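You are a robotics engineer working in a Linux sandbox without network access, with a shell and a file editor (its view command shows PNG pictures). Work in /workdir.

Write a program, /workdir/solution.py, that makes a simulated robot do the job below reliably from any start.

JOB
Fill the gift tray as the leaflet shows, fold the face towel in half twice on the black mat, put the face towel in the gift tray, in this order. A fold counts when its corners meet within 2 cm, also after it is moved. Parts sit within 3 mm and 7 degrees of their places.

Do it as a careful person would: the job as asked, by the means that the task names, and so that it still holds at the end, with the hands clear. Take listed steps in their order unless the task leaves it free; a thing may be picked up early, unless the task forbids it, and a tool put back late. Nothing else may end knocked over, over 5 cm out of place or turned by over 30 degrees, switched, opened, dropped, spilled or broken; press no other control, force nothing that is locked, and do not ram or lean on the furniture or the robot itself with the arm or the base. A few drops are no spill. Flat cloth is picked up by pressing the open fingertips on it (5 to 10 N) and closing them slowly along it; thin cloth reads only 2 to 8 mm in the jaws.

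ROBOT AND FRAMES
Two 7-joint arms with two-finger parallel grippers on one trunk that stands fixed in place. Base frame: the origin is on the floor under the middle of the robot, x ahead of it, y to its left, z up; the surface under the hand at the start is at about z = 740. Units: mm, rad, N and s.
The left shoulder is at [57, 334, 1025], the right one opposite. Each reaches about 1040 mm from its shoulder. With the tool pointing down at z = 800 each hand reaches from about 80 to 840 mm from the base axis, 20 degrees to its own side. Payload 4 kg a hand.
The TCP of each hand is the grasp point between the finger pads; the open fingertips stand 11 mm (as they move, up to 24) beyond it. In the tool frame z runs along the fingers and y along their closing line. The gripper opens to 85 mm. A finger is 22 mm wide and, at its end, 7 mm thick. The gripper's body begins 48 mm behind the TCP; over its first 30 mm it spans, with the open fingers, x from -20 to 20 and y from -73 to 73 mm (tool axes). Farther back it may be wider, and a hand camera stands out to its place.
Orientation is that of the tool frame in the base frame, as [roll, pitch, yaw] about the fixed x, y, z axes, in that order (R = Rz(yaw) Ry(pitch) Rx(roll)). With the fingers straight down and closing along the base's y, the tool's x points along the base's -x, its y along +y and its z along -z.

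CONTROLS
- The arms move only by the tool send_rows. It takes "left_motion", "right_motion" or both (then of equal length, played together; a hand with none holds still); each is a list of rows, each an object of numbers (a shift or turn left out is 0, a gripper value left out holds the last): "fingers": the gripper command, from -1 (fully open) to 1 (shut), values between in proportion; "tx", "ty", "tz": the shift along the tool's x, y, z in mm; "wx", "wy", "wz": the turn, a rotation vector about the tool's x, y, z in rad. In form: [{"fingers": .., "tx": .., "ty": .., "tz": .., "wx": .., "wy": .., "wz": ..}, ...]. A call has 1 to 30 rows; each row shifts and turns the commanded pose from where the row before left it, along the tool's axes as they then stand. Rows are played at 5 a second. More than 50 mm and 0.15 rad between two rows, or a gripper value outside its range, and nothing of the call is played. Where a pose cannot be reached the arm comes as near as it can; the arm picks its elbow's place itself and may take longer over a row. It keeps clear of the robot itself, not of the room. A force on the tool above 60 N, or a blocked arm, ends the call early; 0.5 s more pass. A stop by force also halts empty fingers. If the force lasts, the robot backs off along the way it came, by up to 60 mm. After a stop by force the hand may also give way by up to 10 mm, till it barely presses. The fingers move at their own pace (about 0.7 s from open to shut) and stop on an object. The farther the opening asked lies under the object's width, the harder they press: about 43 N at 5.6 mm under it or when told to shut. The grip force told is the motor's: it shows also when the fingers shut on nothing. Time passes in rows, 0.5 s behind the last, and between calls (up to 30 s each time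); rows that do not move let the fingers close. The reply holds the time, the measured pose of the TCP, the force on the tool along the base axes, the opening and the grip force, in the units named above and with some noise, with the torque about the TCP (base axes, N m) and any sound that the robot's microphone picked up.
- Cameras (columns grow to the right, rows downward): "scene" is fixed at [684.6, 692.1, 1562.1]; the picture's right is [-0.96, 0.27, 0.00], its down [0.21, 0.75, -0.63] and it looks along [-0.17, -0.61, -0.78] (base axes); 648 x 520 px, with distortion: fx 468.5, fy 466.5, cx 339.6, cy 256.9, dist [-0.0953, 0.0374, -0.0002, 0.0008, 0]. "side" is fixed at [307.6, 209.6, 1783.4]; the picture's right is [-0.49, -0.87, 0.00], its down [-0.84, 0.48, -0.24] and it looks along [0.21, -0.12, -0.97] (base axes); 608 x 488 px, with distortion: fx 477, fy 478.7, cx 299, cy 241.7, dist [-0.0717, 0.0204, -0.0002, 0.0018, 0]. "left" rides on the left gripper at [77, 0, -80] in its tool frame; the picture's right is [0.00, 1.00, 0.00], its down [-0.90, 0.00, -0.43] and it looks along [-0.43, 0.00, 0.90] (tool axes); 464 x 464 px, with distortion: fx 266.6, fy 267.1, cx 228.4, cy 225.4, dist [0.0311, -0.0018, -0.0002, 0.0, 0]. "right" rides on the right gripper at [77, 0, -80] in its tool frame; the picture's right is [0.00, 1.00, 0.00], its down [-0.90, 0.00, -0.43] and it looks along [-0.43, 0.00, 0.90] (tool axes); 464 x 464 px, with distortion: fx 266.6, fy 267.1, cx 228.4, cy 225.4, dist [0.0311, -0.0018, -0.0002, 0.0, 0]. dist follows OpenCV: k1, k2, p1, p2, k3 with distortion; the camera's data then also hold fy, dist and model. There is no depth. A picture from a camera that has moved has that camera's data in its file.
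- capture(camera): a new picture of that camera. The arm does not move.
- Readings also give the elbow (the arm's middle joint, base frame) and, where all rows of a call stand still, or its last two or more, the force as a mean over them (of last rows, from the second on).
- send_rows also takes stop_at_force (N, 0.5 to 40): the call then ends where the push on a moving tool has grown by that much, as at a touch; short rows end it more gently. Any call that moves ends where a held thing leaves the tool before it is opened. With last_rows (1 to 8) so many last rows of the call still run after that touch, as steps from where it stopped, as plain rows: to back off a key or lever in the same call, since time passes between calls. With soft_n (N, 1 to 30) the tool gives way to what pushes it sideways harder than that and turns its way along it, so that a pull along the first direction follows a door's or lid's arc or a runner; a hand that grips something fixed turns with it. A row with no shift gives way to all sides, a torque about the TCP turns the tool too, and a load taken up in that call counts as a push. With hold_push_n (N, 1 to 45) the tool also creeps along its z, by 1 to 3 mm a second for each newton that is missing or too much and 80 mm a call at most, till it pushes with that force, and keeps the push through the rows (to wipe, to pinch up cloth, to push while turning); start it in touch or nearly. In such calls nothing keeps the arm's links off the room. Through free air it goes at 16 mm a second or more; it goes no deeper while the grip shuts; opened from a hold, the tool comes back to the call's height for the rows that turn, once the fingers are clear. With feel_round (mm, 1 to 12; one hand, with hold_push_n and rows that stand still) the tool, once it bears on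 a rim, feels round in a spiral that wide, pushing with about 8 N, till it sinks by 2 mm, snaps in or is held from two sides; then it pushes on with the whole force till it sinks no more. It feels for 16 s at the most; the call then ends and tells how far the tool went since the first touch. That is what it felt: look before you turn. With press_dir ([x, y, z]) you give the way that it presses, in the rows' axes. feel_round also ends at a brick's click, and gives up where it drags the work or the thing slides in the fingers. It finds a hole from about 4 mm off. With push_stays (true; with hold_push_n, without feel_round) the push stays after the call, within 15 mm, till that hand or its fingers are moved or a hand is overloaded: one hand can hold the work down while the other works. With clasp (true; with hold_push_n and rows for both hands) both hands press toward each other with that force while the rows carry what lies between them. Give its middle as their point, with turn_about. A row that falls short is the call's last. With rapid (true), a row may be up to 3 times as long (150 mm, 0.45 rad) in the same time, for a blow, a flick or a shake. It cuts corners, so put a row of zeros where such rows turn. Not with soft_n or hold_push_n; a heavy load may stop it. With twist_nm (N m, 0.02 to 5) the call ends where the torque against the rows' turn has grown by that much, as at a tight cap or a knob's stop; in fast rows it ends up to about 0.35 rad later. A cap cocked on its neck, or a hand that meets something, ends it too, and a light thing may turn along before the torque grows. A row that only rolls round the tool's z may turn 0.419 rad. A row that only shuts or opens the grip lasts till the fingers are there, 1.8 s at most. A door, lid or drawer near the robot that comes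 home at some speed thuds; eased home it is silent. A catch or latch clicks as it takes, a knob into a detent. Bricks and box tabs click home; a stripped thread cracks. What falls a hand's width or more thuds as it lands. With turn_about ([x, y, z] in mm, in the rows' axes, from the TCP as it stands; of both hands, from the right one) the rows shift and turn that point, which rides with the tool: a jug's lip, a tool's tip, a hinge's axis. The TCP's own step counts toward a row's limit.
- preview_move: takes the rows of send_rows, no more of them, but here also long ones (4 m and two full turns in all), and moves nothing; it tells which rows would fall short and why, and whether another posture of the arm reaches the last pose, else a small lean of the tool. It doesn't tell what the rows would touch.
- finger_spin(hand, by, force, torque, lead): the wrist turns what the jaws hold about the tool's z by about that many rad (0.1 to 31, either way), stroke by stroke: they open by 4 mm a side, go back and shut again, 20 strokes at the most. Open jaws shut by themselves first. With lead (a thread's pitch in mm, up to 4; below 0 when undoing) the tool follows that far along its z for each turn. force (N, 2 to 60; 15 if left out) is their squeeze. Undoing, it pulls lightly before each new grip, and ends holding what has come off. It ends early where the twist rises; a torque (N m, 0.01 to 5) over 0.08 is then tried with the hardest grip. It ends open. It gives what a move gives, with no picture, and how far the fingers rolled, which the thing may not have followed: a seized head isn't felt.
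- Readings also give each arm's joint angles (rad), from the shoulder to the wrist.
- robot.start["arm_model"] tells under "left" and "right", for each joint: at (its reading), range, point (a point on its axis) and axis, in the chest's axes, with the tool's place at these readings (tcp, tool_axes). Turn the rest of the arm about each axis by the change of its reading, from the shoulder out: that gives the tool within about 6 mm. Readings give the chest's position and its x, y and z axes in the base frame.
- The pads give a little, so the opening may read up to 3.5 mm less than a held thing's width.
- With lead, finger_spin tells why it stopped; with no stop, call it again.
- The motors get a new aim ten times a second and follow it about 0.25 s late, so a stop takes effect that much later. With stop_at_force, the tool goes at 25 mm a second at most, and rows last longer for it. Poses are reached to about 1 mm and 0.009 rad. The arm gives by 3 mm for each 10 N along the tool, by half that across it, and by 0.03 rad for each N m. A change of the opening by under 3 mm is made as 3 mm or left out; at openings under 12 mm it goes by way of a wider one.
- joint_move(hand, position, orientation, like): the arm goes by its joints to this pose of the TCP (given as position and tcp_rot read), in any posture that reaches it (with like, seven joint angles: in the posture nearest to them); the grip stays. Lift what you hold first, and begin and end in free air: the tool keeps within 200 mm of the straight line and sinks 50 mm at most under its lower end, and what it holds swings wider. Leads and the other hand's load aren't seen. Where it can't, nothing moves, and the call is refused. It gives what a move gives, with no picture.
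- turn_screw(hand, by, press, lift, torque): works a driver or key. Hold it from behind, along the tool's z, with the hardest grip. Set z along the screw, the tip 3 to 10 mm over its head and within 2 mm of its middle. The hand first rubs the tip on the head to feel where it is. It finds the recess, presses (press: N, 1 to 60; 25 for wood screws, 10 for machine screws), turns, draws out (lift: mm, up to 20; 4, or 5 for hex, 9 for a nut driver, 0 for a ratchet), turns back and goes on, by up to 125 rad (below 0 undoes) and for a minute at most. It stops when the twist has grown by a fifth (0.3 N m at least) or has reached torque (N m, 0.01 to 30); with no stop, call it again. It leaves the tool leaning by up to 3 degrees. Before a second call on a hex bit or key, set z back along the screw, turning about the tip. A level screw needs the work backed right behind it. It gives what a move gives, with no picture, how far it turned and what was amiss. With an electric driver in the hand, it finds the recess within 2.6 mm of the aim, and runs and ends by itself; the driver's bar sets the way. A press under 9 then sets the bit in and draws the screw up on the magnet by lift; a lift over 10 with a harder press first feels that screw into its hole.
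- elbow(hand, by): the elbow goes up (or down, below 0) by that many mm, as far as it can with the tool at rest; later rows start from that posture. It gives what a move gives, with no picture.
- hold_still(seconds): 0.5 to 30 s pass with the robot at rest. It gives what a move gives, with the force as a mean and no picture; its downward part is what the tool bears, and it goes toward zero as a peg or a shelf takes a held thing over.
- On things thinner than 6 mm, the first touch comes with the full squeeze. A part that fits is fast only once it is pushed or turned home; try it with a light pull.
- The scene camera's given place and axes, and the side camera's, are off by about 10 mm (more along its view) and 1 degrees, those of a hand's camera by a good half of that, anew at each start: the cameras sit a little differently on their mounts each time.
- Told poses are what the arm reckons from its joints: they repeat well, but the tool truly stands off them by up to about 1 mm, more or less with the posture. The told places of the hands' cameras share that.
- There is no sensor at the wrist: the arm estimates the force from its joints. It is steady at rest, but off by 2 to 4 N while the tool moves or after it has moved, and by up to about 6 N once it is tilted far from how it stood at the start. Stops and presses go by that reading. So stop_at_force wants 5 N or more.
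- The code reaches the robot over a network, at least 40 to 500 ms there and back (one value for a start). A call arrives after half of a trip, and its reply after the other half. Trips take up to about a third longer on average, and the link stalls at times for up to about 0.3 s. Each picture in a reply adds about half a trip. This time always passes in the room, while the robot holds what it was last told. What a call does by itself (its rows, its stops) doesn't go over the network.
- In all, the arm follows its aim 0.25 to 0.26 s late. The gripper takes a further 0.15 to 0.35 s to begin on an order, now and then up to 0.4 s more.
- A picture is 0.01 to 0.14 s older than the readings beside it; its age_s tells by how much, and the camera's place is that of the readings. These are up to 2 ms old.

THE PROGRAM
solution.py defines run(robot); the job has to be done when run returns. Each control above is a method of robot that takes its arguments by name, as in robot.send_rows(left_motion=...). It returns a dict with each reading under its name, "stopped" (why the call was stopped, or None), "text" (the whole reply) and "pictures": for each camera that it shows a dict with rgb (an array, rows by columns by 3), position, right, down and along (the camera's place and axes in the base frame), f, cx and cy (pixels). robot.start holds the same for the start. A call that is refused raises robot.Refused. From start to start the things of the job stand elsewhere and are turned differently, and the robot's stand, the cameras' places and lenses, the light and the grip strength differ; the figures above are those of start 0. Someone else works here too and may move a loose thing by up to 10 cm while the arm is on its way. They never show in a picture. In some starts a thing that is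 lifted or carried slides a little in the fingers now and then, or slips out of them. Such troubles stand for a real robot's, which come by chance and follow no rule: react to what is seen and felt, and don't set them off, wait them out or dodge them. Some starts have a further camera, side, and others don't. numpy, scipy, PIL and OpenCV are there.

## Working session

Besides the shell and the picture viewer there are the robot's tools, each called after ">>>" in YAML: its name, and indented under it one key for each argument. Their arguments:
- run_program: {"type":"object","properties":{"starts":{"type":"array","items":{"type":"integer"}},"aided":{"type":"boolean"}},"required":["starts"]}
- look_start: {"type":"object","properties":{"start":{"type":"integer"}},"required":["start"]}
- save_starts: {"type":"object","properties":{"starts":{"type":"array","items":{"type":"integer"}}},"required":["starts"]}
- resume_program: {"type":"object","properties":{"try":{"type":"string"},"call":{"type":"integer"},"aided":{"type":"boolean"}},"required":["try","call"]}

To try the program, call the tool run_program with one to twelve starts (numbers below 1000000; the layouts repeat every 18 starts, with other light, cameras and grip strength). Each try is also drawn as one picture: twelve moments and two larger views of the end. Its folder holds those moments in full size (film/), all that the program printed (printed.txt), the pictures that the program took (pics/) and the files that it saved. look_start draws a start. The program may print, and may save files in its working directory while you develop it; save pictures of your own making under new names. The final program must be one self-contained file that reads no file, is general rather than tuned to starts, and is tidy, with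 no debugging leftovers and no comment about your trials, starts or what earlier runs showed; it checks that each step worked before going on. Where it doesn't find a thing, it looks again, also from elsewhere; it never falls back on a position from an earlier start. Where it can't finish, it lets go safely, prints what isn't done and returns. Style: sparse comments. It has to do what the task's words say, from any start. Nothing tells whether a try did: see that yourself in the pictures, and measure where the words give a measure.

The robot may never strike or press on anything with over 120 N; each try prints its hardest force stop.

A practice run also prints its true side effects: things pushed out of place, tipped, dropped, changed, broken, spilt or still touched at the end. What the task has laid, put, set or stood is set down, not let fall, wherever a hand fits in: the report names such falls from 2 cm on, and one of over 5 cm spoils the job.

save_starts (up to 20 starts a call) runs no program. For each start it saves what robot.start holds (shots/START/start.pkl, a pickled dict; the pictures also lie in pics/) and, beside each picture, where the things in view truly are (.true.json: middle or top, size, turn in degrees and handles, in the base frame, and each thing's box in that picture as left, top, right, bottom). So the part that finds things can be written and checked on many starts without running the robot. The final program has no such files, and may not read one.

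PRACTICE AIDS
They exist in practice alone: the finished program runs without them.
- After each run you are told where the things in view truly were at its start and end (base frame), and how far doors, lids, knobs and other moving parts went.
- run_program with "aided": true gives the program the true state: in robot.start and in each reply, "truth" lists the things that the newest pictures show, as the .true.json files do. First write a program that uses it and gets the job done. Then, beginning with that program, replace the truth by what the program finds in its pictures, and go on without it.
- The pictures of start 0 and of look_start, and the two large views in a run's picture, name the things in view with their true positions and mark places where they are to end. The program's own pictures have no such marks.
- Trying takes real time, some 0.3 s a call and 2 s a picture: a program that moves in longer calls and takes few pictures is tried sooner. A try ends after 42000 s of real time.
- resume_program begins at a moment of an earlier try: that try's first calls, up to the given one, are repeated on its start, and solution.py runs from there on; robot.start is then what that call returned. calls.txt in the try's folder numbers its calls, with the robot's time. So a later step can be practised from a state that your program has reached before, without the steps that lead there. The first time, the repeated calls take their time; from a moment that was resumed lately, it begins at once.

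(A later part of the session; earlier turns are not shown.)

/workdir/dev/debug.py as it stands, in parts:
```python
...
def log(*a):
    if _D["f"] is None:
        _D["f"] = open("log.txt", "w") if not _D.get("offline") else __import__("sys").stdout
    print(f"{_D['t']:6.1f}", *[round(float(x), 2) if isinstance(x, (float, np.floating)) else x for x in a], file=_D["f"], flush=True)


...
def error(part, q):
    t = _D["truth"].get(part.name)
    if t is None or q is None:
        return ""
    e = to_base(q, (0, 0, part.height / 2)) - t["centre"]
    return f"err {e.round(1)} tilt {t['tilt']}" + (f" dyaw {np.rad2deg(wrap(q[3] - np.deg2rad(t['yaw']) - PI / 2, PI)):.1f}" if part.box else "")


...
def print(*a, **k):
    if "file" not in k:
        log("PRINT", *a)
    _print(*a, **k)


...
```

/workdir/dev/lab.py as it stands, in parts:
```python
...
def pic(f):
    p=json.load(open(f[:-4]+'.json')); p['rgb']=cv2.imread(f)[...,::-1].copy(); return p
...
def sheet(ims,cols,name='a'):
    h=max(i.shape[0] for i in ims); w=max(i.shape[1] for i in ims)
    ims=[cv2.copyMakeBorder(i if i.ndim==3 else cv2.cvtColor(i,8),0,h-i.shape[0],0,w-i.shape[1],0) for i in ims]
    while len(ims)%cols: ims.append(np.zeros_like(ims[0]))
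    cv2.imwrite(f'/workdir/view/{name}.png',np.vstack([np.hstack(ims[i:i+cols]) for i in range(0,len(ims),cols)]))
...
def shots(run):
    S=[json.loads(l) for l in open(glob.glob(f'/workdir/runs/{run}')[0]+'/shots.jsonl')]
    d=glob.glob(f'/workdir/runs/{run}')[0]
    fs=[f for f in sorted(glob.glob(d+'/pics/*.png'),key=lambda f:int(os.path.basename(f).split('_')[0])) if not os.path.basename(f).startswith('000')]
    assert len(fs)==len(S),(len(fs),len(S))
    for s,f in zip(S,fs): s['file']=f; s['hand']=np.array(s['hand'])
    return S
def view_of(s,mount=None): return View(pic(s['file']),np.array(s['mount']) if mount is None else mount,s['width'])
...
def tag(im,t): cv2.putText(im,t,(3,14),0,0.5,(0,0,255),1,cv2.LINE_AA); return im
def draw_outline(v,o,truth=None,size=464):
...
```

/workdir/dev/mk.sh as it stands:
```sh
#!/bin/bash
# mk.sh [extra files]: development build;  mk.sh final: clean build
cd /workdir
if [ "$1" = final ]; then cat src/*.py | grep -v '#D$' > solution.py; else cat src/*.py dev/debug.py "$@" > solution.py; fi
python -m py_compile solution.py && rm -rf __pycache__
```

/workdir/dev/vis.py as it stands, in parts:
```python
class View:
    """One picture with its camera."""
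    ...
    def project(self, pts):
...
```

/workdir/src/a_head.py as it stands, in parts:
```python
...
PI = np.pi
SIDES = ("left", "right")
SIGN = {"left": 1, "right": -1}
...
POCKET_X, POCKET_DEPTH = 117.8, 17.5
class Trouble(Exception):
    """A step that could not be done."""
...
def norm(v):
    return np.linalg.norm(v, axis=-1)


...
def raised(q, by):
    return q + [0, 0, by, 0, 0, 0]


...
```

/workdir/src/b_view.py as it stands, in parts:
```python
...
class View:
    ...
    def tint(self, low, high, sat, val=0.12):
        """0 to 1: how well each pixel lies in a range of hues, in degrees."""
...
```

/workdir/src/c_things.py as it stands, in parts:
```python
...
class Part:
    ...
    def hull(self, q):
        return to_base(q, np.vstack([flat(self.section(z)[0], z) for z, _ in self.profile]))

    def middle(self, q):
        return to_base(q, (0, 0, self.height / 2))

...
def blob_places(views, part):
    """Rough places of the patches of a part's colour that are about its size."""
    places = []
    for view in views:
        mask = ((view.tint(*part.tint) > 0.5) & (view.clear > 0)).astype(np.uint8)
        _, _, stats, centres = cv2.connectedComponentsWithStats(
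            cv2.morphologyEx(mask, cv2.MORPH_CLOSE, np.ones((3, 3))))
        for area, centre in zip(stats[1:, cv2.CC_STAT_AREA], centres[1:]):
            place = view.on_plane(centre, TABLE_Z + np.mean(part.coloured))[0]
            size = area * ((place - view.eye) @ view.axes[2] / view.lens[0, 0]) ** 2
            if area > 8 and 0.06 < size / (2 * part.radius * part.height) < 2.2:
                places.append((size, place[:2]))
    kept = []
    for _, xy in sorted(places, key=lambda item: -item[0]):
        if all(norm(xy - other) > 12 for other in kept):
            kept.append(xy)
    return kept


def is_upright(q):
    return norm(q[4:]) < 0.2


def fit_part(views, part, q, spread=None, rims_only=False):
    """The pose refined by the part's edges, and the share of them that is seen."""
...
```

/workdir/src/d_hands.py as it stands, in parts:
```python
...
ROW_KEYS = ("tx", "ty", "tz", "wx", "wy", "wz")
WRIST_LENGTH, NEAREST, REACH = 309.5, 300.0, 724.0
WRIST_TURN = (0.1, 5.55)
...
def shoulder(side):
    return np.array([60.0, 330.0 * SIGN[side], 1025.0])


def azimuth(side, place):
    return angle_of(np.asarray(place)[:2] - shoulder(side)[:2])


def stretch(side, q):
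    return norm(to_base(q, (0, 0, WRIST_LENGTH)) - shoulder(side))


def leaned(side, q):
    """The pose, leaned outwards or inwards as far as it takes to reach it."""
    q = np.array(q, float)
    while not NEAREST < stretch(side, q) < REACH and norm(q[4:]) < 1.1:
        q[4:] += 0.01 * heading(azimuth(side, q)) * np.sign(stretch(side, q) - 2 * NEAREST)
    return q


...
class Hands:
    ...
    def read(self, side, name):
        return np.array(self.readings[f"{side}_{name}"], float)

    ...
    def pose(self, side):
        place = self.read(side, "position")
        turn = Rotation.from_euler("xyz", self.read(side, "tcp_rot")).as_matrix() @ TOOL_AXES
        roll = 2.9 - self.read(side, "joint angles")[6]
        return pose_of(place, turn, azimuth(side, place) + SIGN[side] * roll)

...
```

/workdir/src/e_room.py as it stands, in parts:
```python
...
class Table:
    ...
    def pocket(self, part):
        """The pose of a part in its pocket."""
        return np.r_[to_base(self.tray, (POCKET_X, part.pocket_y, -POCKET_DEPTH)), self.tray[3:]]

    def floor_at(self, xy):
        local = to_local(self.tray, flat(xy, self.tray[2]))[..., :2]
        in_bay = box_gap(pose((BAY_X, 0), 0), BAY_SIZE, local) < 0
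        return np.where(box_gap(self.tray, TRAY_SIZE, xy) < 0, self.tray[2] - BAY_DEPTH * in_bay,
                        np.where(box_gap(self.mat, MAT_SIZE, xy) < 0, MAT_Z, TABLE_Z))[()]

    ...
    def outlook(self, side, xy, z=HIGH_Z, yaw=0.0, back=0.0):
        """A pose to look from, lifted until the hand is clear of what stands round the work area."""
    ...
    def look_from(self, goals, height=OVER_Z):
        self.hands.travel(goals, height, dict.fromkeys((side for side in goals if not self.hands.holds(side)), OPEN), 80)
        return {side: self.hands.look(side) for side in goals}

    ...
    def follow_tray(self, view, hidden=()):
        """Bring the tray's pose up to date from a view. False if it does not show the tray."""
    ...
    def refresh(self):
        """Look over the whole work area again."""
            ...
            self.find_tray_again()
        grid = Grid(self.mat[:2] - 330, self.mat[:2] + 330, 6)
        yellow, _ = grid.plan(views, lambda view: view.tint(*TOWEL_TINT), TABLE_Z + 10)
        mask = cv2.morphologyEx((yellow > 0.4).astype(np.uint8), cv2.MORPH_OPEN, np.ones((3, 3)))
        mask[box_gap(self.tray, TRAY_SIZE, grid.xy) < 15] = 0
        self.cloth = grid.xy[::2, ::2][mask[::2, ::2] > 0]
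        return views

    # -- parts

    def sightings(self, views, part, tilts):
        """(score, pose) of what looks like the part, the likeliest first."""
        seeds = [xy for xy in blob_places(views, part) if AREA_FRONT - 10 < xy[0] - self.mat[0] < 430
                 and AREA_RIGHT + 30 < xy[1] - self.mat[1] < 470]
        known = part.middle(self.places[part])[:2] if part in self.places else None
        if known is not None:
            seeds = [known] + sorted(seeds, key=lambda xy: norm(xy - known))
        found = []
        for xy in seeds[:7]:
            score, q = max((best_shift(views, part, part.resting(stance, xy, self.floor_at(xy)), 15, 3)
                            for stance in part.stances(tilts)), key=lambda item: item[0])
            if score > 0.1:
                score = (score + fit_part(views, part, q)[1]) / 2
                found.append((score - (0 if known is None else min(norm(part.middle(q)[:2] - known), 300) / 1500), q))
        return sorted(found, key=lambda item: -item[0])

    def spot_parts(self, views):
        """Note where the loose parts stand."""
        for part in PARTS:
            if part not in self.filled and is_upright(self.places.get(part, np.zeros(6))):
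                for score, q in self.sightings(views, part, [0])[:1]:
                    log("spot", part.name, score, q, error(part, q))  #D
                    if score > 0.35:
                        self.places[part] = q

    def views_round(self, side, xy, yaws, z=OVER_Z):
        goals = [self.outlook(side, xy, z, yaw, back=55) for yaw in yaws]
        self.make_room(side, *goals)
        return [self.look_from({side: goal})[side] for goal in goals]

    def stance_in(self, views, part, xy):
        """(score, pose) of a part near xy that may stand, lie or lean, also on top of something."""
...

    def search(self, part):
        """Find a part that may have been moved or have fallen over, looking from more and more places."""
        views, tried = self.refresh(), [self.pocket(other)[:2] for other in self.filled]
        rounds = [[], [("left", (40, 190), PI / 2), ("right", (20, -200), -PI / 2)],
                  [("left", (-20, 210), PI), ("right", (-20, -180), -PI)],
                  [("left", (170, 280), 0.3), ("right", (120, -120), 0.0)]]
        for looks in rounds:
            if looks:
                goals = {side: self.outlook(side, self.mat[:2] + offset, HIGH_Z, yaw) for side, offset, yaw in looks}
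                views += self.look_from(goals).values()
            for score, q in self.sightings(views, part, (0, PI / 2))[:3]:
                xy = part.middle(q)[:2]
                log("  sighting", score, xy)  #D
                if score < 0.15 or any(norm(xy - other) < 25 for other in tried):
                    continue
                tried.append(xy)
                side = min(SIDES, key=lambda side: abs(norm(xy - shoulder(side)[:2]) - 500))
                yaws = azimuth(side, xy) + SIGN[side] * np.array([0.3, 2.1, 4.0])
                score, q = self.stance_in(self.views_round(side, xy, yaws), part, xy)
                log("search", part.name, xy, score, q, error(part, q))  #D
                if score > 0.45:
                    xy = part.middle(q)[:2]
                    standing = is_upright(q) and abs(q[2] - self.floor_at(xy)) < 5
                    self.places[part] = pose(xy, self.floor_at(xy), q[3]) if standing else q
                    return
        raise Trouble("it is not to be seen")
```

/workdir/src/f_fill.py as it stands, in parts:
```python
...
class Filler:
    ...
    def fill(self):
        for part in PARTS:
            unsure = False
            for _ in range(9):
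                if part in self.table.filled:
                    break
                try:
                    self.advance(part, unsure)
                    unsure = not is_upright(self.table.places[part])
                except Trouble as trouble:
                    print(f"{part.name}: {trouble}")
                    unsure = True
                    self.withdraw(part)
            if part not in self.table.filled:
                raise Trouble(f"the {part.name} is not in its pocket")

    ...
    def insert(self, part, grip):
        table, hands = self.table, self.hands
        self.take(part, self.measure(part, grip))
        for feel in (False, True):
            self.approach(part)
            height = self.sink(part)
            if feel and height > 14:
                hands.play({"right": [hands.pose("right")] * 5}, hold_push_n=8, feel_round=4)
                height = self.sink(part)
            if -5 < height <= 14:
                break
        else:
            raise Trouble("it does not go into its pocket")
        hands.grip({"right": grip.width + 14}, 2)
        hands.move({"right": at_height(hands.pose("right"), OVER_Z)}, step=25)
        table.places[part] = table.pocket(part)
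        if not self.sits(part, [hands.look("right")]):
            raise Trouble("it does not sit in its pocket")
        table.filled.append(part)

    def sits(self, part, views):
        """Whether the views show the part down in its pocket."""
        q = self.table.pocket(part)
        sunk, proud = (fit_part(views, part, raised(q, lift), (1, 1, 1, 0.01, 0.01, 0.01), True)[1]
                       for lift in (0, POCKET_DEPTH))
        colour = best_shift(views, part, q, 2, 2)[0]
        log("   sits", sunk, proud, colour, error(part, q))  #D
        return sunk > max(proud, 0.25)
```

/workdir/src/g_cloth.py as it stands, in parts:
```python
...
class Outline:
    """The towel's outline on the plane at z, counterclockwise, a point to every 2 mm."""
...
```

```bash
cd /workdir && cat > dev/ed.py <<'E'
def sub(f,a,b):
    f='/workdir/src/'+f; s=open(f).read(); assert s.count(a)==1,(f,a,s.count(a)); open(f,'w').write(s.replace(a,b))
def span(f,a,b,new):
    """replace from marker a up to (not including) marker b; b=None: to the end"""
    f='/workdir/src/'+f; s=open(f).read(); assert s.count(a)==1,(f,a,s.count(a)); i=s.index(a); j=len(s) if b is None else s.index(b,i+1)
    open(f,'w').write(s[:i]+new+s[j:])
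E
python - <<'E'
exec(open('/workdir/dev/ed.py').read())
sub('d_hands.py','309.5, 300.0, 724.0','309.5, 265.0, 724.0')
sub('d_hands.py','stretch(side, q) - 2 * NEAREST','stretch(side, q) - REACH + 1')
sub('c_things.py','if area > 8 and 0.06 < size','if area > 3 and 0.015 < size')
sub('c_things.py','view.tint(*part.tint) > 0.5) & (view.clear > 0)','view.tint(*part.tint) > 0.4) & (view.clear > 0)')
span('e_room.py','    def search(self, part):',None,'''    def sits(self, part, views):
        """Whether the views show the part down in its pocket."""
        q = self.pocket(part)
        sunk, proud = (fit_part(views, part, raised(q, lift), (1, 1, 1, 0.01, 0.01, 0.01), True)[1]
                       for lift in (0, POCKET_DEPTH))
        log("   sits", sunk, proud, error(part, q))  #D
        return sunk > max(proud, 0.35)

    def examine(self, part, xy):
        """Look at a place from three sides. True if the part is there; its pose is then noted."""
        side = min(SIDES, key=lambda side: abs(norm(xy - shoulder(side)[:2]) - 500))
        at_pocket = norm(xy - self.pocket(part)[:2]) < 20
        side = "right" if at_pocket else side
        views = self.views_round(side, xy, azimuth(side, xy) + SIGN[side] * np.array([0.3, 2.1, 4.0]))
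        if at_pocket and self.sits(part, views):
            self.places[part] = self.pocket(part)
            return True
        near = [part.middle(q)[:2] for _, q in self.sightings(views, part, (0, PI / 2, PI), xy)]
        score, q = self.stance_in(views, part, next((seen for seen in near if norm(seen - xy) < 90), xy))
        log("examine", part.name, xy, score, q, error(part, q))  #D
        if score > 0.45:
            xy = part.middle(q)[:2]
            standing = is_upright(q) and abs(q[2] - self.floor_at(xy)) < 5
            self.places[part] = pose(xy, self.floor_at(xy), q[3]) if standing else q
        return score > 0.45

    def search(self, part):
        """Find a part that may have been moved or have fallen over, looking from more and more places."""
        views, tried = self.refresh(), [self.pocket(other)[:2] for other in self.filled]
        known = part.middle(self.places[part])[:2] if part in self.places else None
        for look in range(10):
            if look:
                offset = np.array([(80, -60)[look % 2], (320, 220, 170)[look % 3]])
                goals = {side: self.outlook(side, self.mat[:2] + offset * (1, SIGN[side]), 1020 if look < 3 else 940,
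                                            SIGN[side] * (look * 1.75 % 5.5)) for side in SIDES}
                views = views[-2:] + list(self.look_from(goals).values())
            for score, q in self.sightings(views, part, (0, PI / 2, PI), known)[:3]:
                xy = part.middle(q)[:2]
                log("  sighting", score, xy, error(part, q))  #D
                if score > (0.15 if look > 1 else 0.3) and all(norm(xy - other) > 18 for other in tried):
                    tried.append(xy)
                    if self.examine(part, xy):
                        return
        raise Trouble("it is not to be seen")
''')
sub('e_room.py','def sightings(self, views, part, tilts):','def sightings(self, views, part, tilts, known):')
sub('e_room.py','''        known = part.middle(self.places[part])[:2] if part in self.places else None
        if known is not None:
''','''        if known is not None:
''')
sub('e_room.py','''        known = part.middle(self.places[part])[:2] if part in self.places else None
        for look''','''        known = self.last_seen(part)
        for look''')
sub('e_room.py','self.sightings(views, part, [0])[:1]','self.sightings(views, part, [0], self.last_seen(part))[:1]')
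sub('e_room.py','''    # -- parts

''','''    # -- parts

    def last_seen(self, part):
        return part.middle(self.places[part])[:2] if part in self.places else None

''')
span('f_fill.py','        if not self.sits(part, [hands.look("right")]):',None,'''        view = hands.look("right")
        table.follow_tray(view, [part.hull(table.places[part])])
        if not table.sits(part, [view]):
            raise Trouble("it does not sit in its pocket")
        table.filled.append(part)
''')
sub('f_fill.py','for _ in range(9):','for _ in range(16):')
E
dev/mk.sh
```

```text
(no output)
```

>>> run_program:
  starts: [3,8,0,2]
  aided: true

```text
start 3: the program ran to its end; ended at 439 s after 216 calls; force stops 0; side effects: hr post1 is still touched; gt towel is still touched; picture: runs/010_start3/film.png
truly, at the start (base frame, mm): gift tray middle [522.0, -100.0, 757.0], turned 176.0 degrees; face cream jar middle [550.0, 367.0, 762.0], turned 24.0 degrees; serum bottle middle [709.0, 163.0, 784.0], turned -111.0 degrees; wrapped soap middle [411.0, 393.0, 765.0], turned -135.0 degrees; lip balm middle [492.0, 439.0, 773.0], turned 109.0 degrees; roll-on perfume middle [660.0, 388.0, 780.0], turned -154.0 degrees; face towel middle [542.0, 227.0, 764.0], its own corners [[480.0, 208.0, 745.0], [559.0, 125.0, 747.0], [629.0, 344.0, 746.0], [463.0, 192.0, 790.0]], 30% lying open; black mat top [525.0, 130.0, 742.0], turned 90.0 degrees; gift tray top [524.0, -67.0, 747.0], turned -4.0 degrees; saddle hook middle [456.0, 535.0, 771.0], turned -90.0 degrees; rack post middle [605.0, 555.0, 818.0], turned 90.0 degrees; saddle hook middle [456.0, 580.0, 771.0], turned -90.0 degrees; hook holder middle [478.0, 580.0, 760.0], turned -90.0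 degrees; yellow nail polish middle [456.0, -405.0, 774.0], turned -90.0 degrees; rack post middle [605.0, 625.0, 818.0], turned 90.0 degrees; blue nail polish middle [522.0, -405.0, 774.0], turned -90.0 degrees
truly, at the end (base frame, mm): gift tray middle [522.0, -100.0, 757.0], turned 177.0 degrees; face cream jar middle [581.0, -223.0, 774.0], turned 35.0 degrees; serum bottle middle [440.0, -214.0, 797.0], turned -101.0 degrees; wrapped soap middle [506.0, -218.0, 777.0], turned 176.0 degrees; lip balm middle [537.0, -220.0, 786.0], turned 120.0 degrees; roll-on perfume middle [475.0, -216.0, 792.0], turned -143.0 degrees; face towel middle [599.0, 315.0, 750.0], its own corners [[639.0, 99.0, 760.0], [484.0, 239.0, 748.0], [655.0, 532.0, 792.0], [464.0, 393.0, 743.0]], 56% lying open; black mat top [525.0, 130.0, 742.0], turned 90.0 degrees; gift tray top [524.0, -68.0, 747.0], turned -3.0 degrees; rack post middle [636.0, 553.0, 818.0], turned 90.0 degrees; rack post middle [605.0, 625.0, 818.0], turned 90.0 degrees; saddle hook middle [456.0, 535.0, 771.0], turned -90.0 degrees; saddle hook middle [456.0, 580.0, 771.0], turned -90.0 degrees; hook holder middle [478.0, 580.0, 760.0], turned -90.0 degrees; gift tray leaflet middle [878.0, 85.0, 873.0], turned -100.0 degrees; hook rack base middle [565.0, 825.0, 751.0], turned -90.0 degrees
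Not done: the left hand fell short of its aim

start 8: the program ran to its end; ended at 411 s after 214 calls; force stops 0; side effects: gt towel is still touched; picture: runs/010_start8/film.png
truly, at the start (base frame, mm): gift tray middle [439.0, -332.0, 756.0], turned -107.0 degrees; face cream jar middle [380.0, 269.0, 762.0], turned 27.0 degrees; serum bottle middle [616.0, 120.0, 784.0], turned 11.0 degrees; wrapped soap middle [568.0, 266.0, 765.0], turned 100.0 degrees; lip balm middle [448.0, 246.0, 773.0], turned 132.0 degrees; roll-on perfume middle [303.0, 209.0, 780.0], turned 67.0 degrees; face towel middle [440.0, 45.0, 761.0], its own corners [[374.0, 8.0, 745.0], [475.0, -53.0, 748.0], [513.0, 172.0, 746.0], [347.0, 8.0, 768.0]], 31% lying open; black mat top [425.0, -20.0, 742.0], turned 90.0 degrees; gift tray top [408.0, -323.0, 746.0], turned 73.0 degrees; rack post middle [505.0, 405.0, 818.0], turned 90.0 degrees; gift tray leaflet middle [754.0, -2.0, 873.0], turned -92.0 degrees; saddle hook middle [356.0, 385.0, 771.0], turned -90.0 degrees; rack post middle [505.0, 475.0, 818.0], turned 90.0 degrees; saddle hook middle [356.0, 430.0, 771.0], turned -90.0 degrees; beige foundation bottle middle [488.0, -555.0, 776.0], turned -90.0 degrees; blue nail polish middle [422.0, -555.0, 774.0], turned -90.0 degrees
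truly, at the end (base frame, mm): gift tray middle [439.0, -332.0, 757.0], turned -107.0 degrees; face cream jar middle [571.0, -304.0, 774.0], turned 130.0 degrees; serum bottle middle [530.0, -439.0, 796.0], turned 114.0 degrees; wrapped soap middle [549.0, -375.0, 777.0], turned -107.0 degrees; lip balm middle [558.0, -346.0, 786.0], turned -125.0 degrees; roll-on perfume middle [541.0, -406.0, 792.0], turned 140.0 degrees; face towel middle [347.0, 225.0, 810.0], its own corners [[358.0, 250.0, 748.0], [403.0, 74.0, 745.0], [404.0, 206.0, 753.0], [306.0, 281.0, 965.0]], 30% lying open; black mat top [425.0, -20.0, 742.0], turned 90.0 degrees; gift tray top [408.0, -323.0, 747.0], turned 73.0 degrees; saddle hook middle [356.0, 385.0, 771.0], turned -90.0 degrees; saddle hook middle [356.0, 430.0, 771.0], turned -90.0 degrees; hook holder middle [377.0, 430.0, 760.0], turned -90.0 degrees; saddle hook middle [356.0, 475.0, 771.0], turned -90.0 degrees; rack post middle [505.0, 405.0, 818.0], turned 90.0 degrees; rack post middle [505.0, 475.0, 818.0], turned 90.0 degrees; gift tray leaflet middle [754.0, -2.0, 873.0], turned -92.0 degrees
Not done: it slipped out of the fingers

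start 0: the program ran to its end; ended at 1039 s after 361 calls; force stops 0; side effects: none; picture: runs/010_start0/film.png
truly, at the start (base frame, mm): gift tray middle [573.0, -137.0, 757.0], turned -176.0 degrees; face cream jar middle [689.0, 401.0, 762.0], turned -8.0 degrees; serum bottle middle [845.0, 311.0, 784.0], turned 141.0 degrees; wrapped soap middle [486.0, 378.0, 765.0], turned -40.0 degrees; lip balm middle [420.0, 386.0, 773.0], turned 75.0 degrees; roll-on perfume middle [836.0, 421.0, 780.0], turned -174.0 degrees; face towel middle [643.0, 217.0, 760.0], its own corners [[579.0, 207.0, 745.0], [629.0, 109.0, 747.0], [777.0, 289.0, 743.0], [529.0, 328.0, 745.0]], 41% lying open; black mat top [575.0, 130.0, 742.0], turned 90.0 degrees; gift tray top [571.0, -104.0, 747.0], turned 4.0 degrees; saddle hook middle [506.0, 535.0, 771.0], turned -90.0 degrees; saddle hook middle [506.0, 580.0, 771.0], turned -90.0 degrees; rack post middle [655.0, 555.0, 818.0], turned 90.0 degrees; hook holder middle [528.0, 580.0, 760.0], turned -90.0 degrees; saddle hook middle [506.0, 625.0, 771.0], turned -90.0 degrees
truly, at the end (base frame, mm): gift tray middle [576.0, -137.0, 757.0], turned -176.0 degrees; face cream jar middle [650.0, -251.0, 774.0], turned -150.0 degrees; serum bottle middle [845.0, 311.0, 784.0], turned 141.0 degrees; wrapped soap middle [574.0, -256.0, 777.0], turned -176.0 degrees; lip balm middle [606.0, -254.0, 786.0], turned -69.0 degrees; roll-on perfume middle [544.0, -257.0, 792.0], turned 74.0 degrees; face towel middle [643.0, 217.0, 760.0], its own corners [[579.0, 207.0, 745.0], [629.0, 109.0, 747.0], [777.0, 289.0, 743.0], [529.0, 328.0, 745.0]], 41% lying open; black mat top [575.0, 130.0, 742.0], turned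 90.0 degrees; gift tray top [573.0, -104.0, 747.0], turned 4.0 degrees; gift tray leaflet middle [872.0, 38.0, 873.0], turned -87.0 degrees; rack post middle [655.0, 555.0, 818.0], turned 90.0 degrees; yellow nail polish middle [506.0, -405.0, 774.0], turned -90.0 degrees; blue nail polish middle [572.0, -405.0, 774.0], turned -90.0 degrees; lipstick cap middle [440.0, -405.0, 760.0], turned 90.0 degrees; beige foundation bottle middle [638.0, -405.0, 776.0], turned -90.0 degrees; rack post middle [655.0, 625.0, 818.0], turned 90.0 degrees
lip balm: it slipped out of the fingers
wrapped soap: it slipped out of the fingers
roll-on perfume: it slipped out of the fingers
serum bottle: neither hand can get at it
serum bottle: neither hand can get at it
serum bottle: neither hand can get at it
serum bottle: neither hand can get at it
serum bottle: neither hand can get at it
serum bottle: neither hand can get at it
serum bottle: neither hand can get at it
serum bottle: neither hand can get at it
serum bottle: neither hand can get at it
serum bottle: neither hand can get at it
serum bottle: neither hand can get at it
serum bottle: neither hand can get at it
serum bottle: neither hand can get at it
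serum bottle: neither hand can get at it
serum bottle: neither hand can get at it
serum bottle: neither hand can get at it
Not done: the serum bottle is not in its pocket

start 2: the program ran to its end; ended at 610 s after 276 calls; force stops 0; side effects: gt towel is still touched; picture: runs/010_start2/film.png
truly, at the start (base frame, mm): gift tray middle [440.0, -274.0, 757.0], turned -68.0 degrees; face cream jar middle [258.0, 226.0, 762.0], turned 107.0 degrees; serum bottle middle [610.0, 88.0, 784.0], turned 80.0 degrees; wrapped soap middle [486.0, 246.0, 765.0], turned -91.0 degrees; lip balm middle [695.0, 143.0, 773.0], turned -59.0 degrees; roll-on perfume middle [684.0, 216.0, 780.0], turned -34.0 degrees; face towel middle [419.0, 46.0, 761.0], its own corners [[342.0, 9.0, 745.0], [441.0, -55.0, 748.0], [524.0, 168.0, 746.0], [299.0, 73.0, 745.0]], 36% lying open; black mat top [425.0, -20.0, 742.0], turned 90.0 degrees; gift tray top [410.0, -286.0, 746.0], turned 112.0 degrees; gift tray leaflet middle [768.0, -112.0, 873.0], turned -94.0 degrees; saddle hook middle [356.0, 385.0, 771.0], turned -90.0 degrees; rack post middle [505.0, 405.0, 818.0], turned 90.0 degrees; saddle hook middle [356.0, 430.0, 771.0], turned -90.0 degrees; beige foundation bottle middle [488.0, -555.0, 776.0], turned -90.0 degrees; cream foundation bottle middle [554.0, -555.0, 776.0], turned -90.0 degrees; hook holder middle [377.0, 430.0, 760.0], turned -90.0 degrees
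truly, at the end (base frame, mm): gift tray middle [440.0, -274.0, 757.0], turned -68.0 degrees; face cream jar middle [525.0, -168.0, 777.0], turned -142.0 degrees; serum bottle middle [578.0, -300.0, 797.0], turned -138.0 degrees; wrapped soap middle [553.0, -237.0, 779.0], turned 113.0 degrees; lip balm middle [541.0, -209.0, 788.0], turned 35.0 degrees; roll-on perfume middle [564.0, -267.0, 794.0], turned -9.0 degrees; face towel middle [478.0, 144.0, 753.0], its own corners [[532.0, -78.0, 757.0], [344.0, 88.0, 745.0], [539.0, 355.0, 813.0], [353.0, 225.0, 744.0]], 58% lying open; black mat top [425.0, -20.0, 742.0], turned 90.0 degrees; gift tray top [410.0, -286.0, 746.0], turned 112.0 degrees; rack post middle [505.0, 405.0, 818.0], turned 90.0 degrees; rack post middle [505.0, 475.0, 818.0], turned 90.0 degrees; saddle hook middle [356.0, 385.0, 771.0], turned -90.0 degrees; saddle hook middle [356.0, 430.0, 771.0], turned -90.0 degrees; hook holder middle [377.0, 430.0, 760.0], turned -90.0 degrees; saddle hook middle [356.0, 475.0, 771.0], turned -90.0 degrees; hook rack base middle [465.0, 675.0, 751.0], turned -90.0 degrees
roll-on perfume: it slipped out of the fingers
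Not done: it slipped out of the fingers
```

```bash
cd /workdir; for s in 3 8 2; do echo == $s; sed -n '/overview/,$p' runs/010_start$s/log.txt | cut -c1-260; done; tail -5 runs/010_start3/moves.txt | cut -c1-200; grep -E "serum" runs/010_start0/log.txt | grep -v PRINT | tail -4 | cut -c1-170
```

```text
== 3
 383.6 overview 28092.16 [[506.0, 96.0], [701.0, 181.0], [628.0, 348.0], [433.0, 263.0]] TRUE [[480,208,745],[559,125,747],[629,344,746],[463,192,790]] open 0.3 top 816.0 sides [115,230,229,51]
 386.9 corner left <630,345 @-118 f1.8> <629,344 @-119 f1.2> nearest C off [0. 0.] z 746.0
 395.5    pinch left [619.6 325.8 768.6] [-0. -0.] 3.5 39.1
 408.5 tail [458.45 145.79] <454,149 @80 f7.3> TRUE [[459,145,753],[489,334,745],[411,495,951],[388,416,743]] open 0.38 top 951.0 sides [192,273,224,280]
 412.6 corner right <454,149 @80 f7.3> <452,143 @77 f5.9> nearest A off [-7. -2.] z 753.0
 425.3    pinch right [457.2 163.3 764.9] [ 0. -0.] 8.0 26.5
 433.0 diagonal 394.1 [ 1.1 -2.   1.9] [-0.1  0.5  2. ] TRUE [[489,99,995],[485,229,816],[490,529,995],[482,381,792]] open 0.24 top 1012.0 sides [221,349,251,348]
 438.9 PRINT Not done: the left hand fell short of its aim
== 8
 371.5 overview 29410.56 [[410.0, -101.0], [606.0, 15.0], [511.0, 175.0], [315.0, 60.0]] TRUE [[374,8,745],[475,-53,748],[513,172,746],[347,8,768]] open 0.31 top 800.0 sides [118,228,234,35]
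 376.8 corner left <326,66 @-18 f1.6> <320,65 @-11 f2.1> nearest D off [-27.  57.] z 768.0
 383.8    pinch left [341.9  60.6 768.5] [ 0. -0.] 6.6 16.0
 395.7 tail [400.18  77.15] <403,76 @121 f0.9> TRUE [[357,248,748],[404,77,745],[403,208,753],[306,282,965]] open 0.3 top 965.0 sides [177,131,245,225]
 398.2 corner right <403,76 @121 f0.9> <405,74 @121 f1.4> nearest B off [ 1. -3.] z 745.0
 409.6    pinch right [394.5  93.  768.9] [ 0. -0.] 2.8 3.5
 410.6 STOP stopped in row 3 (right hand): the held thing left the tool; the commanded pose is now the measured one
 410.6 PRINT Not done: it slipped out of the fingers
== 2
 532.5 overview 34085.12 [[349.0, -90.0], [580.0, -18.0], [519.0, 178.0], [288.0, 106.0]] TRUE [[342,9,745],[441,-55,748],[524,168,746],[299,73,745]] open 0.36 top 808.0 sides [118,238,244,77]
 535.2 corner left <522,168 @-129 f1.0> <525,169 @-132 f1.4> nearest C off [1. 1.] z 746.0
 542.9    pinch left [511.6 152.6 768.7] [-0. -0.] 4.0 37.0
 555.5 tail [396.15 -29.55] <393,-32 @85 f1.2> TRUE [[393,-30,745],[445,163,745],[314,320,949],[297,256,743]] open 0.33 top 949.0 sides [200,289,216,302]
 559.3 corner right <393,-32 @85 f1.2> <392,-32 @84 f1.0> nearest A off [-1. -2.] z 745.0
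 571.0    pinch right [394.3 -10.7 768.6] [ 0. -0.] 5.0 9.1
 578.0 diagonal 394.4 [0.2 0.1 0. ] [ 0.6  0.6 -2.1] TRUE [[391,-78,993],[398,69,790],[390,357,996],[370,212,788]] open 0.22 top 996.0 sides [251,354,254,356]
 591.0 flaps [([340.0, 211.0], np.float64(1.4), 247), ([347.0, 71.0], np.float64(1.5), 345)] TRUE [[546,-77,757],[348,71,745],[539,355,763],[342,211,745]] open 0.59 top 763.0 sides [247,343,245,353]
 596.6 corner right <347,71 @11 f1.5> <347,70 @11 f0.6> nearest B off [-1. -1.] z 745.0
 608.5    pinch right [367.   75.1 768.8] [0. 0.] 2.0 4.0
 609.5 STOP stopped in row 3 (right hand): the held thing left the tool; the commanded pose is now the measured one
 609.5 PRINT Not done: it slipped out of the fingers
213 429.7 right [ 488.7   158.6  1010.3    -1.57   -0.      0.  ] miss [-0.46  0.38  0.3   0.   -0.    0.  ] w 6.4 20.5 F [-0.1, 1.1, 1.1] j7 0.696 {} 
214 433.0 left [ 489.2   509.9  1009.8     1.57   -0.     -0.  ] miss [ 0.04 -0.32 -0.2   0.   -0.   -0.  ] w 3.5 39.0 F [1.1, -2.0, 1.9] j7 1.73 {'stop_at_force': 6} 
214 433.0 right [ 489.1   115.8  1011.2    -1.57    0.     -0.  ] miss [-0.06 -0.42  1.2   0.    0.   -0.  ] w 6.4 21.3 F [-0.1, 0.5, 2.0] j7 0.726 {'stop_at_force': 6} 
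215 438.9 left [653.8  512.4  805.     1.56   0.03   0.06] miss [14.64  2.13 28.5  -0.01  0.03  0.06] w 3.5 38.8 F [8.9, -0.7, 34.6] j7 1.576 {} 
215 438.9 right [638.1  115.5  775.6   -1.57   0.03   0.02] miss [-1.06 -0.67 -0.9   0.   -0.01 -0.01] w 6.7 21.6 F [-0.5, 1.3, 0.7] j7 0.897 {} 
1002.2 examine serum bottle [848.05 308.25] 0.63 [849.55 312.45 741.24   0.     0.06   0.03] err [2.  0.1 0.1] tilt 0
1002.2 relay serum bottle inf ('left', array([847.  , 311.15, 791.29,   0.26,  -0.58,  -0.16]), 0.0)
1038.5 examine serum bottle [840.29 309.91] 0.55 [849.04 309.71 740.99  -0.     0.05  -0.01] err [ 1.8 -1.1 -0.1] tilt 0
1038.5 relay serum bottle inf ('left', array([846.8 , 309.93, 791.29,   0.26,  -0.58,  -0.16]), 0.0)
```

```bash
cd /workdir && cat > dev/t_tw.py <<'E'
# t_tw.py RUN [first [count [size]]]: pictures of the towel phase
exec(open('/workdir/dev/lab.py').read())
ims=[]
size=int(os.environ.get('SZ',300)); cols=int(os.environ.get('COLS',5))
for arg in sys.argv[1:]:
    run,_,sel=arg.partition(':')
    L=open(glob.glob(f'/workdir/runs/{run}')[0]+'/log.txt').read().split('\n')
    t0=min([float(l.split()[0]) for l in L if ' overview ' in l] or [0])
    S=[s for s in shots(run) if s['t']>=t0-0.1]
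    if sel: S=eval(f'[S[i] for i in [{sel}]]') if ':' not in sel else eval(f'S[{sel}]')
    for s in S:
        if s['side']=='scene':
            im=cv2.imread(s['file']); p=pic(s['file']); v=View(p,np.zeros(6)); c=s['truth']['black mat_top']['top']
            uv=v.project(np.array([c[0],c[1]+50,830.])); im=cv2.resize(cv2.getRectSubPix(im,(300,300),tuple(map(float,uv))),(size,size),interpolation=cv2.INTER_AREA)
        else:
            v=view_of(s)
            try: o=Outline(v,s['hand'][:2])
            except Trouble: o=None
            im=draw_outline(v,o,s['truth'],size)
        ims.append(tag(im,f"{run[-2:]} {s['t']:.0f}{s['side'][0]}"))
sheet(ims,cols); print(len(ims))
E
python dev/t_tw.py 010_start3 010_start2 010_start8
```

```text
16
```

View /workdir/view/a.png

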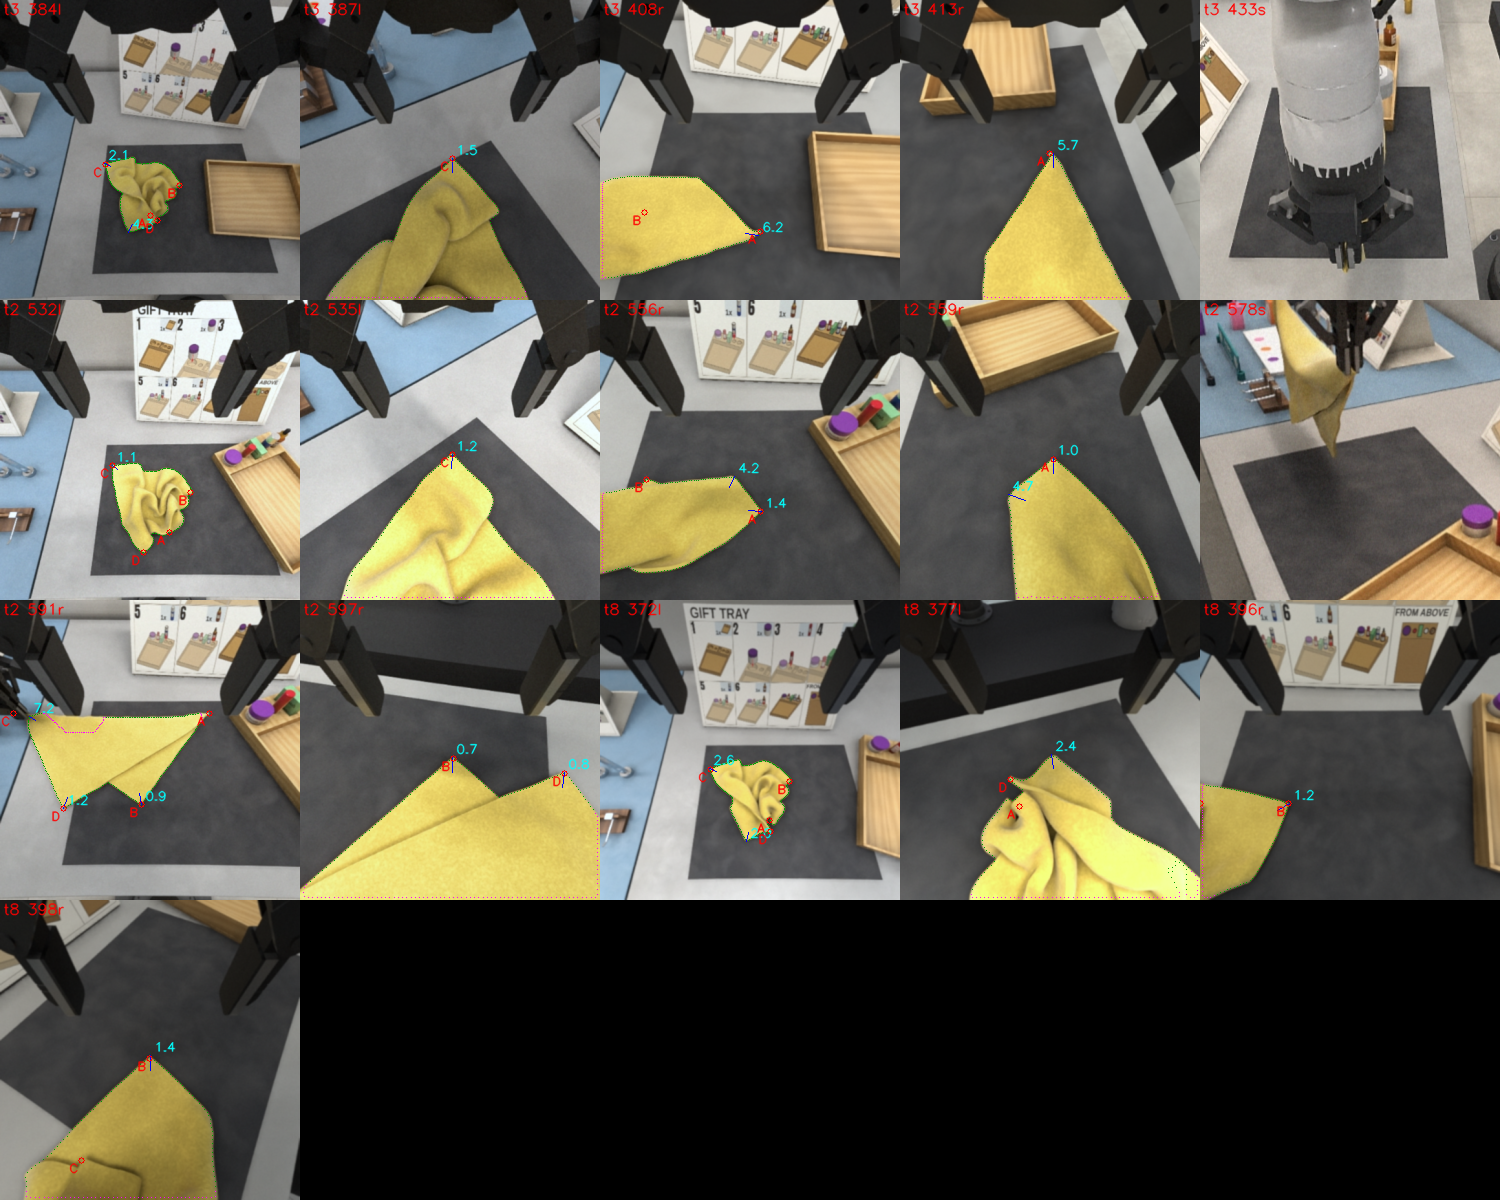

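```bash
cd /workdir && nproc; for s in 3 8 0 2; do stat -c '%y %n' runs/010_start$s/log.txt runs/010_start$s/film.png $(ls runs/010_start$s/pics/*.png | sort -t/ -k4 -n | sed -n '6p;50p;$p') | cut -c12-19,36-; done; stat -c '%y' solution.py; tail -5 runs/010_start2/moves.txt | cut -c1-200;  tail -4 runs/010_start8/moves.txt | cut -c1-200; grep -B2 -A1 hold_push runs/010_start2/moves.txt | head -9 | cut -c1-200
```

```text
2
19:09:40 runs/010_start3/log.txt
00:00:00 runs/010_start3/film.png
00:00:00 runs/010_start3/pics/003_right.png
00:00:00 runs/010_start3/pics/198_left.png
00:00:00 runs/010_start3/pics/254_scene.png
19:08:11 runs/010_start8/log.txt
00:00:00 runs/010_start8/film.png
00:00:00 runs/010_start8/pics/003_right.png
00:00:00 runs/010_start8/pics/212_right.png
00:00:00 runs/010_start8/pics/248_right.png
19:18:31 runs/010_start0/log.txt
00:00:00 runs/010_start0/film.png
00:00:00 runs/010_start0/pics/003_right.png
00:00:00 runs/010_start0/pics/178_right.png
00:00:00 runs/010_start0/pics/413_left.png
19:14:14 runs/010_start2/log.txt
00:00:00 runs/010_start2/film.png
00:00:00 runs/010_start2/pics/003_right.png
00:00:00 runs/010_start2/pics/198_left.png
00:00:00 runs/010_start2/pics/315_right.png
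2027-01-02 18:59:36.626902664 +0000
272 598.5 right [367.9   74.8  794.3   -2.94   0.    -0.  ] miss [ 0.41  0.43 -0.2   0.    0.   -0.  ] w 35.6 0.1 F [0.1, -1.0, -1.4] j7 -0.262 {} 
273 601.0 right [367.    75.1  768.8   -2.94   0.     0.  ] miss [-0.49  0.73 12.3   0.    0.    0.  ] w 35.6 0.3 F [0.4, -1.9, 1.8] j7 -0.246 {'stop_at_force': 5} stopped in row 9 (right hand): the f
274 608.5 right [368.    76.4  769.3   -2.95   0.01   0.01] miss [ 1.    1.3   0.5  -0.01  0.    0.01] w 2.0 4.0 F [2.6, 0.1, 6.3] j7 -0.25 {'hold_push_n': 7} 
275 609.5 left [539.3  336.7  826.8    1.57   0.     0.  ] miss [ 0.3  0.1  0.6 -0.   0.   0. ] w 3.6 36.6 F [-0.8, 0.2, 1.9] j7 1.782 {} stopped in row 3 (right hand): the held thing left the tool; t
275 609.5 right [366.9   75.1  814.    -2.95   0.     0.  ] miss [-1.1 -1.3 -5.3  0.  -0.  -0. ] w 0.7 0.1 F [-0.1, -1.3, -1.5] j7 -0.297 {} stopped in row 3 (right hand): the held thing left the tool
211 400.0 right [393.7   91.9  794.7   -1.02  -0.     0.01] miss [-0.56 -0.45  0.2   0.   -0.    0.01] w 36.0 0.2 F [-1.3, 0.6, 0.1] j7 1.414 {} 
212 402.4 right [394.5   93.   768.9   -1.02   0.    -0.  ] miss [ 0.24  0.65 12.4   0.    0.   -0.  ] w 36.0 0.0 F [-1.2, 0.6, 2.8] j7 1.408 {'stop_at_force': 5} stopped in row 9 (right hand): the fo
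213 409.6 right [395.5   93.5  769.2   -1.02   0.     0.  ] miss [ 1.    0.5   0.3  -0.01 -0.    0.  ] w 2.8 3.5 F [-1.9, 0.2, 7.1] j7 1.403 {'hold_push_n': 7} 
214 410.6 right [394.1   92.3  805.6   -1.02   0.     0.  ] miss [-1.4 -1.2 -3.6  0.   0.   0. ] w 0.0 17.6 F [-0.5, -0.8, -0.1] j7 1.384 {} stopped in row 3 (right hand): the held thing left the tool
250 537.1 left [511.9  152.8  794.3    0.84  -0.    -0.  ] miss [ 0.82 -0.13 -0.2  -0.   -0.   -0.  ] w 36.3 0.1 F [-0.6, 0.1, 0.8] j7 1.859 {} 
251 539.7 left [511.6  152.6  768.7    0.84  -0.    -0.  ] miss [ 0.52 -0.33 12.2  -0.   -0.   -0.  ] w 36.3 0.5 F [-2.1, 1.3, 3.3] j7 1.85 {'stop_at_force': 5} stopped in row 9 (left hand): the force
252 542.9 left [511.6  152.7  769.5    0.84   0.    -0.  ] miss [ 0.    0.1   0.8   0.    0.01 -0.  ] w 4.0 37.0 F [-0.8, 1.7, 7.1] j7 1.847 {'hold_push_n': 7} 
253 547.4 left [ 449.7   -74.9  1186.4     1.91    0.03   -0.03] miss [ 0.04 -0.27 -3.6  -0.   -0.01  0.01] w 3.6 37.0 F [-1.0, 0.8, -0.2] j7 0.452 {} 
--
259 561.2 right [394.6  -10.3  794.7   -1.67   0.    -0.  ] miss [ 0.41  0.7   0.2  -0.    0.   -0.  ] w 36.3 0.1 F [0.2, -1.3, 0.1] j7 1.023 {} 
260 563.8 right [394.3  -10.7  768.6   -1.67   0.    -0.  ] miss [ 0.11  0.3  12.1  -0.    0.   -0.  ] w 36.3 0.2 F [-0.1, -0.7, 1.2] j7 1.037 {'stop_at_force': 5} stopped in row 9 (right hand): the f
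261 571.0 right [395.6  -10.5  769.    -1.67   0.01   0.  ] miss [1.3  0.2  0.4  0.   0.01 0.  ] w 5.0 9.1 F [0.4, -0.5, 6.7] j7 1.04 {'hold_push_n': 7} 
262 572.3 right [394.5  -11.4  804.6   -1.67   0.01  -0.  ] miss [-1.1  -0.9  -4.4  -0.   -0.   -0.01] w 5.0 9.1 F [0.9, -0.8, -1.7] j7 1.002 {} 
```

```bash
cd /workdir && ls runs/010_start2 runs/005_start4; grep -n "hold_push" runs/010_start2/calls.txt | cut -c1-300; grep -n -i -E "pinch|grip" runs/005_start*/printed.txt | cut -c1-220 | head -24; grep -n -A14 "def pinch" dev/exp.py dev/base.py | head -40
```

```text
runs/005_start4:
calls.txt
film.png
printed.txt
solution.py

runs/010_start2:
calls.txt
film
film.png
log.txt
moves.txt
pics
printed.txt
shots.jsonl
solution.py
runs/005_start1/printed.txt:3:pinch t=20.8 left p=[654.5, 77.0, 769.1] rot=[-3.136, 0.005, -2.674] F=[2.7, 1.1, 6.0] w=4.2 gf=38.6 wall=28
runs/005_start1/printed.txt:10:pinch t=48.6 right p=[544.1, -214.3, 768.8] rot=[3.133, -0.005, 1.531] F=[2.1, -0.3, 6.4] w=4.6 gf=38.8 wall=130
runs/005_start4/printed.txt:3:pinch t=10.0 left p=[708.7, 223.7, 769.2] rot=[-3.131, 0.005, -2.566] F=[-0.2, 1.0, 6.5] w=4.3 gf=26.4 wall=16
runs/005_start4/printed.txt:10:pinch t=33.3 right p=[580.7, -39.1, 768.7] rot=[3.138, -0.007, 1.503] F=[0.3, -0.5, 8.0] w=4.3 gf=26.9 wall=93
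runs/005_start8/printed.txt:3:pinch t=9.8 left p=[502.5, 151.8, 769.4] rot=[3.142, -0.003, -2.128] F=[-0.1, 0.0, 7.6] w=4.5 gf=21.8 wall=19
runs/005_start8/printed.txt:10:pinch t=44.3 right p=[342.9, -188.5, 769.2] rot=[3.135, 0.0, 1.975] F=[-2.8, 1.7, 6.6] w=38.1 gf=2.3 wall=158
runs/005_start9/printed.txt:3:pinch t=10.7 left p=[517.1, 194.6, 768.7] rot=[-3.136, 0.002, -2.327] F=[1.5, -0.7, 7.1] w=4.5 gf=23.1 wall=20
runs/005_start9/printed.txt:10:pinch t=37.4 right p=[399.6, -130.6, 771.5] rot=[3.14, 0.0, 1.717] F=[0.0, -3.1, 6.7] w=6.8 gf=7.4 wall=131
dev/exp.py:23:def pinch(a,tg,w=36,F=7,n=5):
dev/exp.py-24-    a.go({s:pose(p,830,y) for s,(p,y) in tg.items()},{s:w for s in tg})
dev/exp.py-25-    a.go({s:pose(p,776,y) for s,(p,y) in tg.items()},step=25)
dev/exp.py-26-    for s in tg:
dev/exp.py-27-        a.go({s:a.aim[s]-[0,0,16,0,0,0]},step=4,stop_at_force=5); st(a,s,'touch')
dev/exp.py-28-        a.grip({s:0},n=n,hold_push_n=F); st(a,s,'pinch')
dev/exp.py-29-        a.aim[s][4:]=0
dev/exp.py-30-def top(a,s,xy,z=1020,tag='',yaw=0):
dev/exp.py-31-    a.go({s:pose(xy,z,yaw)},{s:85}); return tw(a,tag,cam=s)
dev/exp.py-32-def outline(a,s,z=747):
dev/exp.py-33-    v=View(a.robot.capture(camera=s)['pictures'][s])
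dev/exp.py-34-    hsv=cv2.cvtColor(cv2.GaussianBlur(v.rgb,(0,0),0.7).astype(np.float32)/255,cv2.COLOR_RGB2HSV)
dev/exp.py-35-    m=((hsv[...,0]>40)&(hsv[...,0]<70)&(hsv[...,1]>0.28)&(hsv[...,2]>0.3)).astype(np.uint8)
dev/exp.py-36-    m=cv2.morphologyEx(m,cv2.MORPH_OPEN,np.ones((2,2)))
dev/exp.py-37-    c=max(cv2.findContours(m,cv2.RETR_EXTERNAL,cv2.CHAIN_APPROX_NONE)[0],key=cv2.contourArea)[:,0]
```

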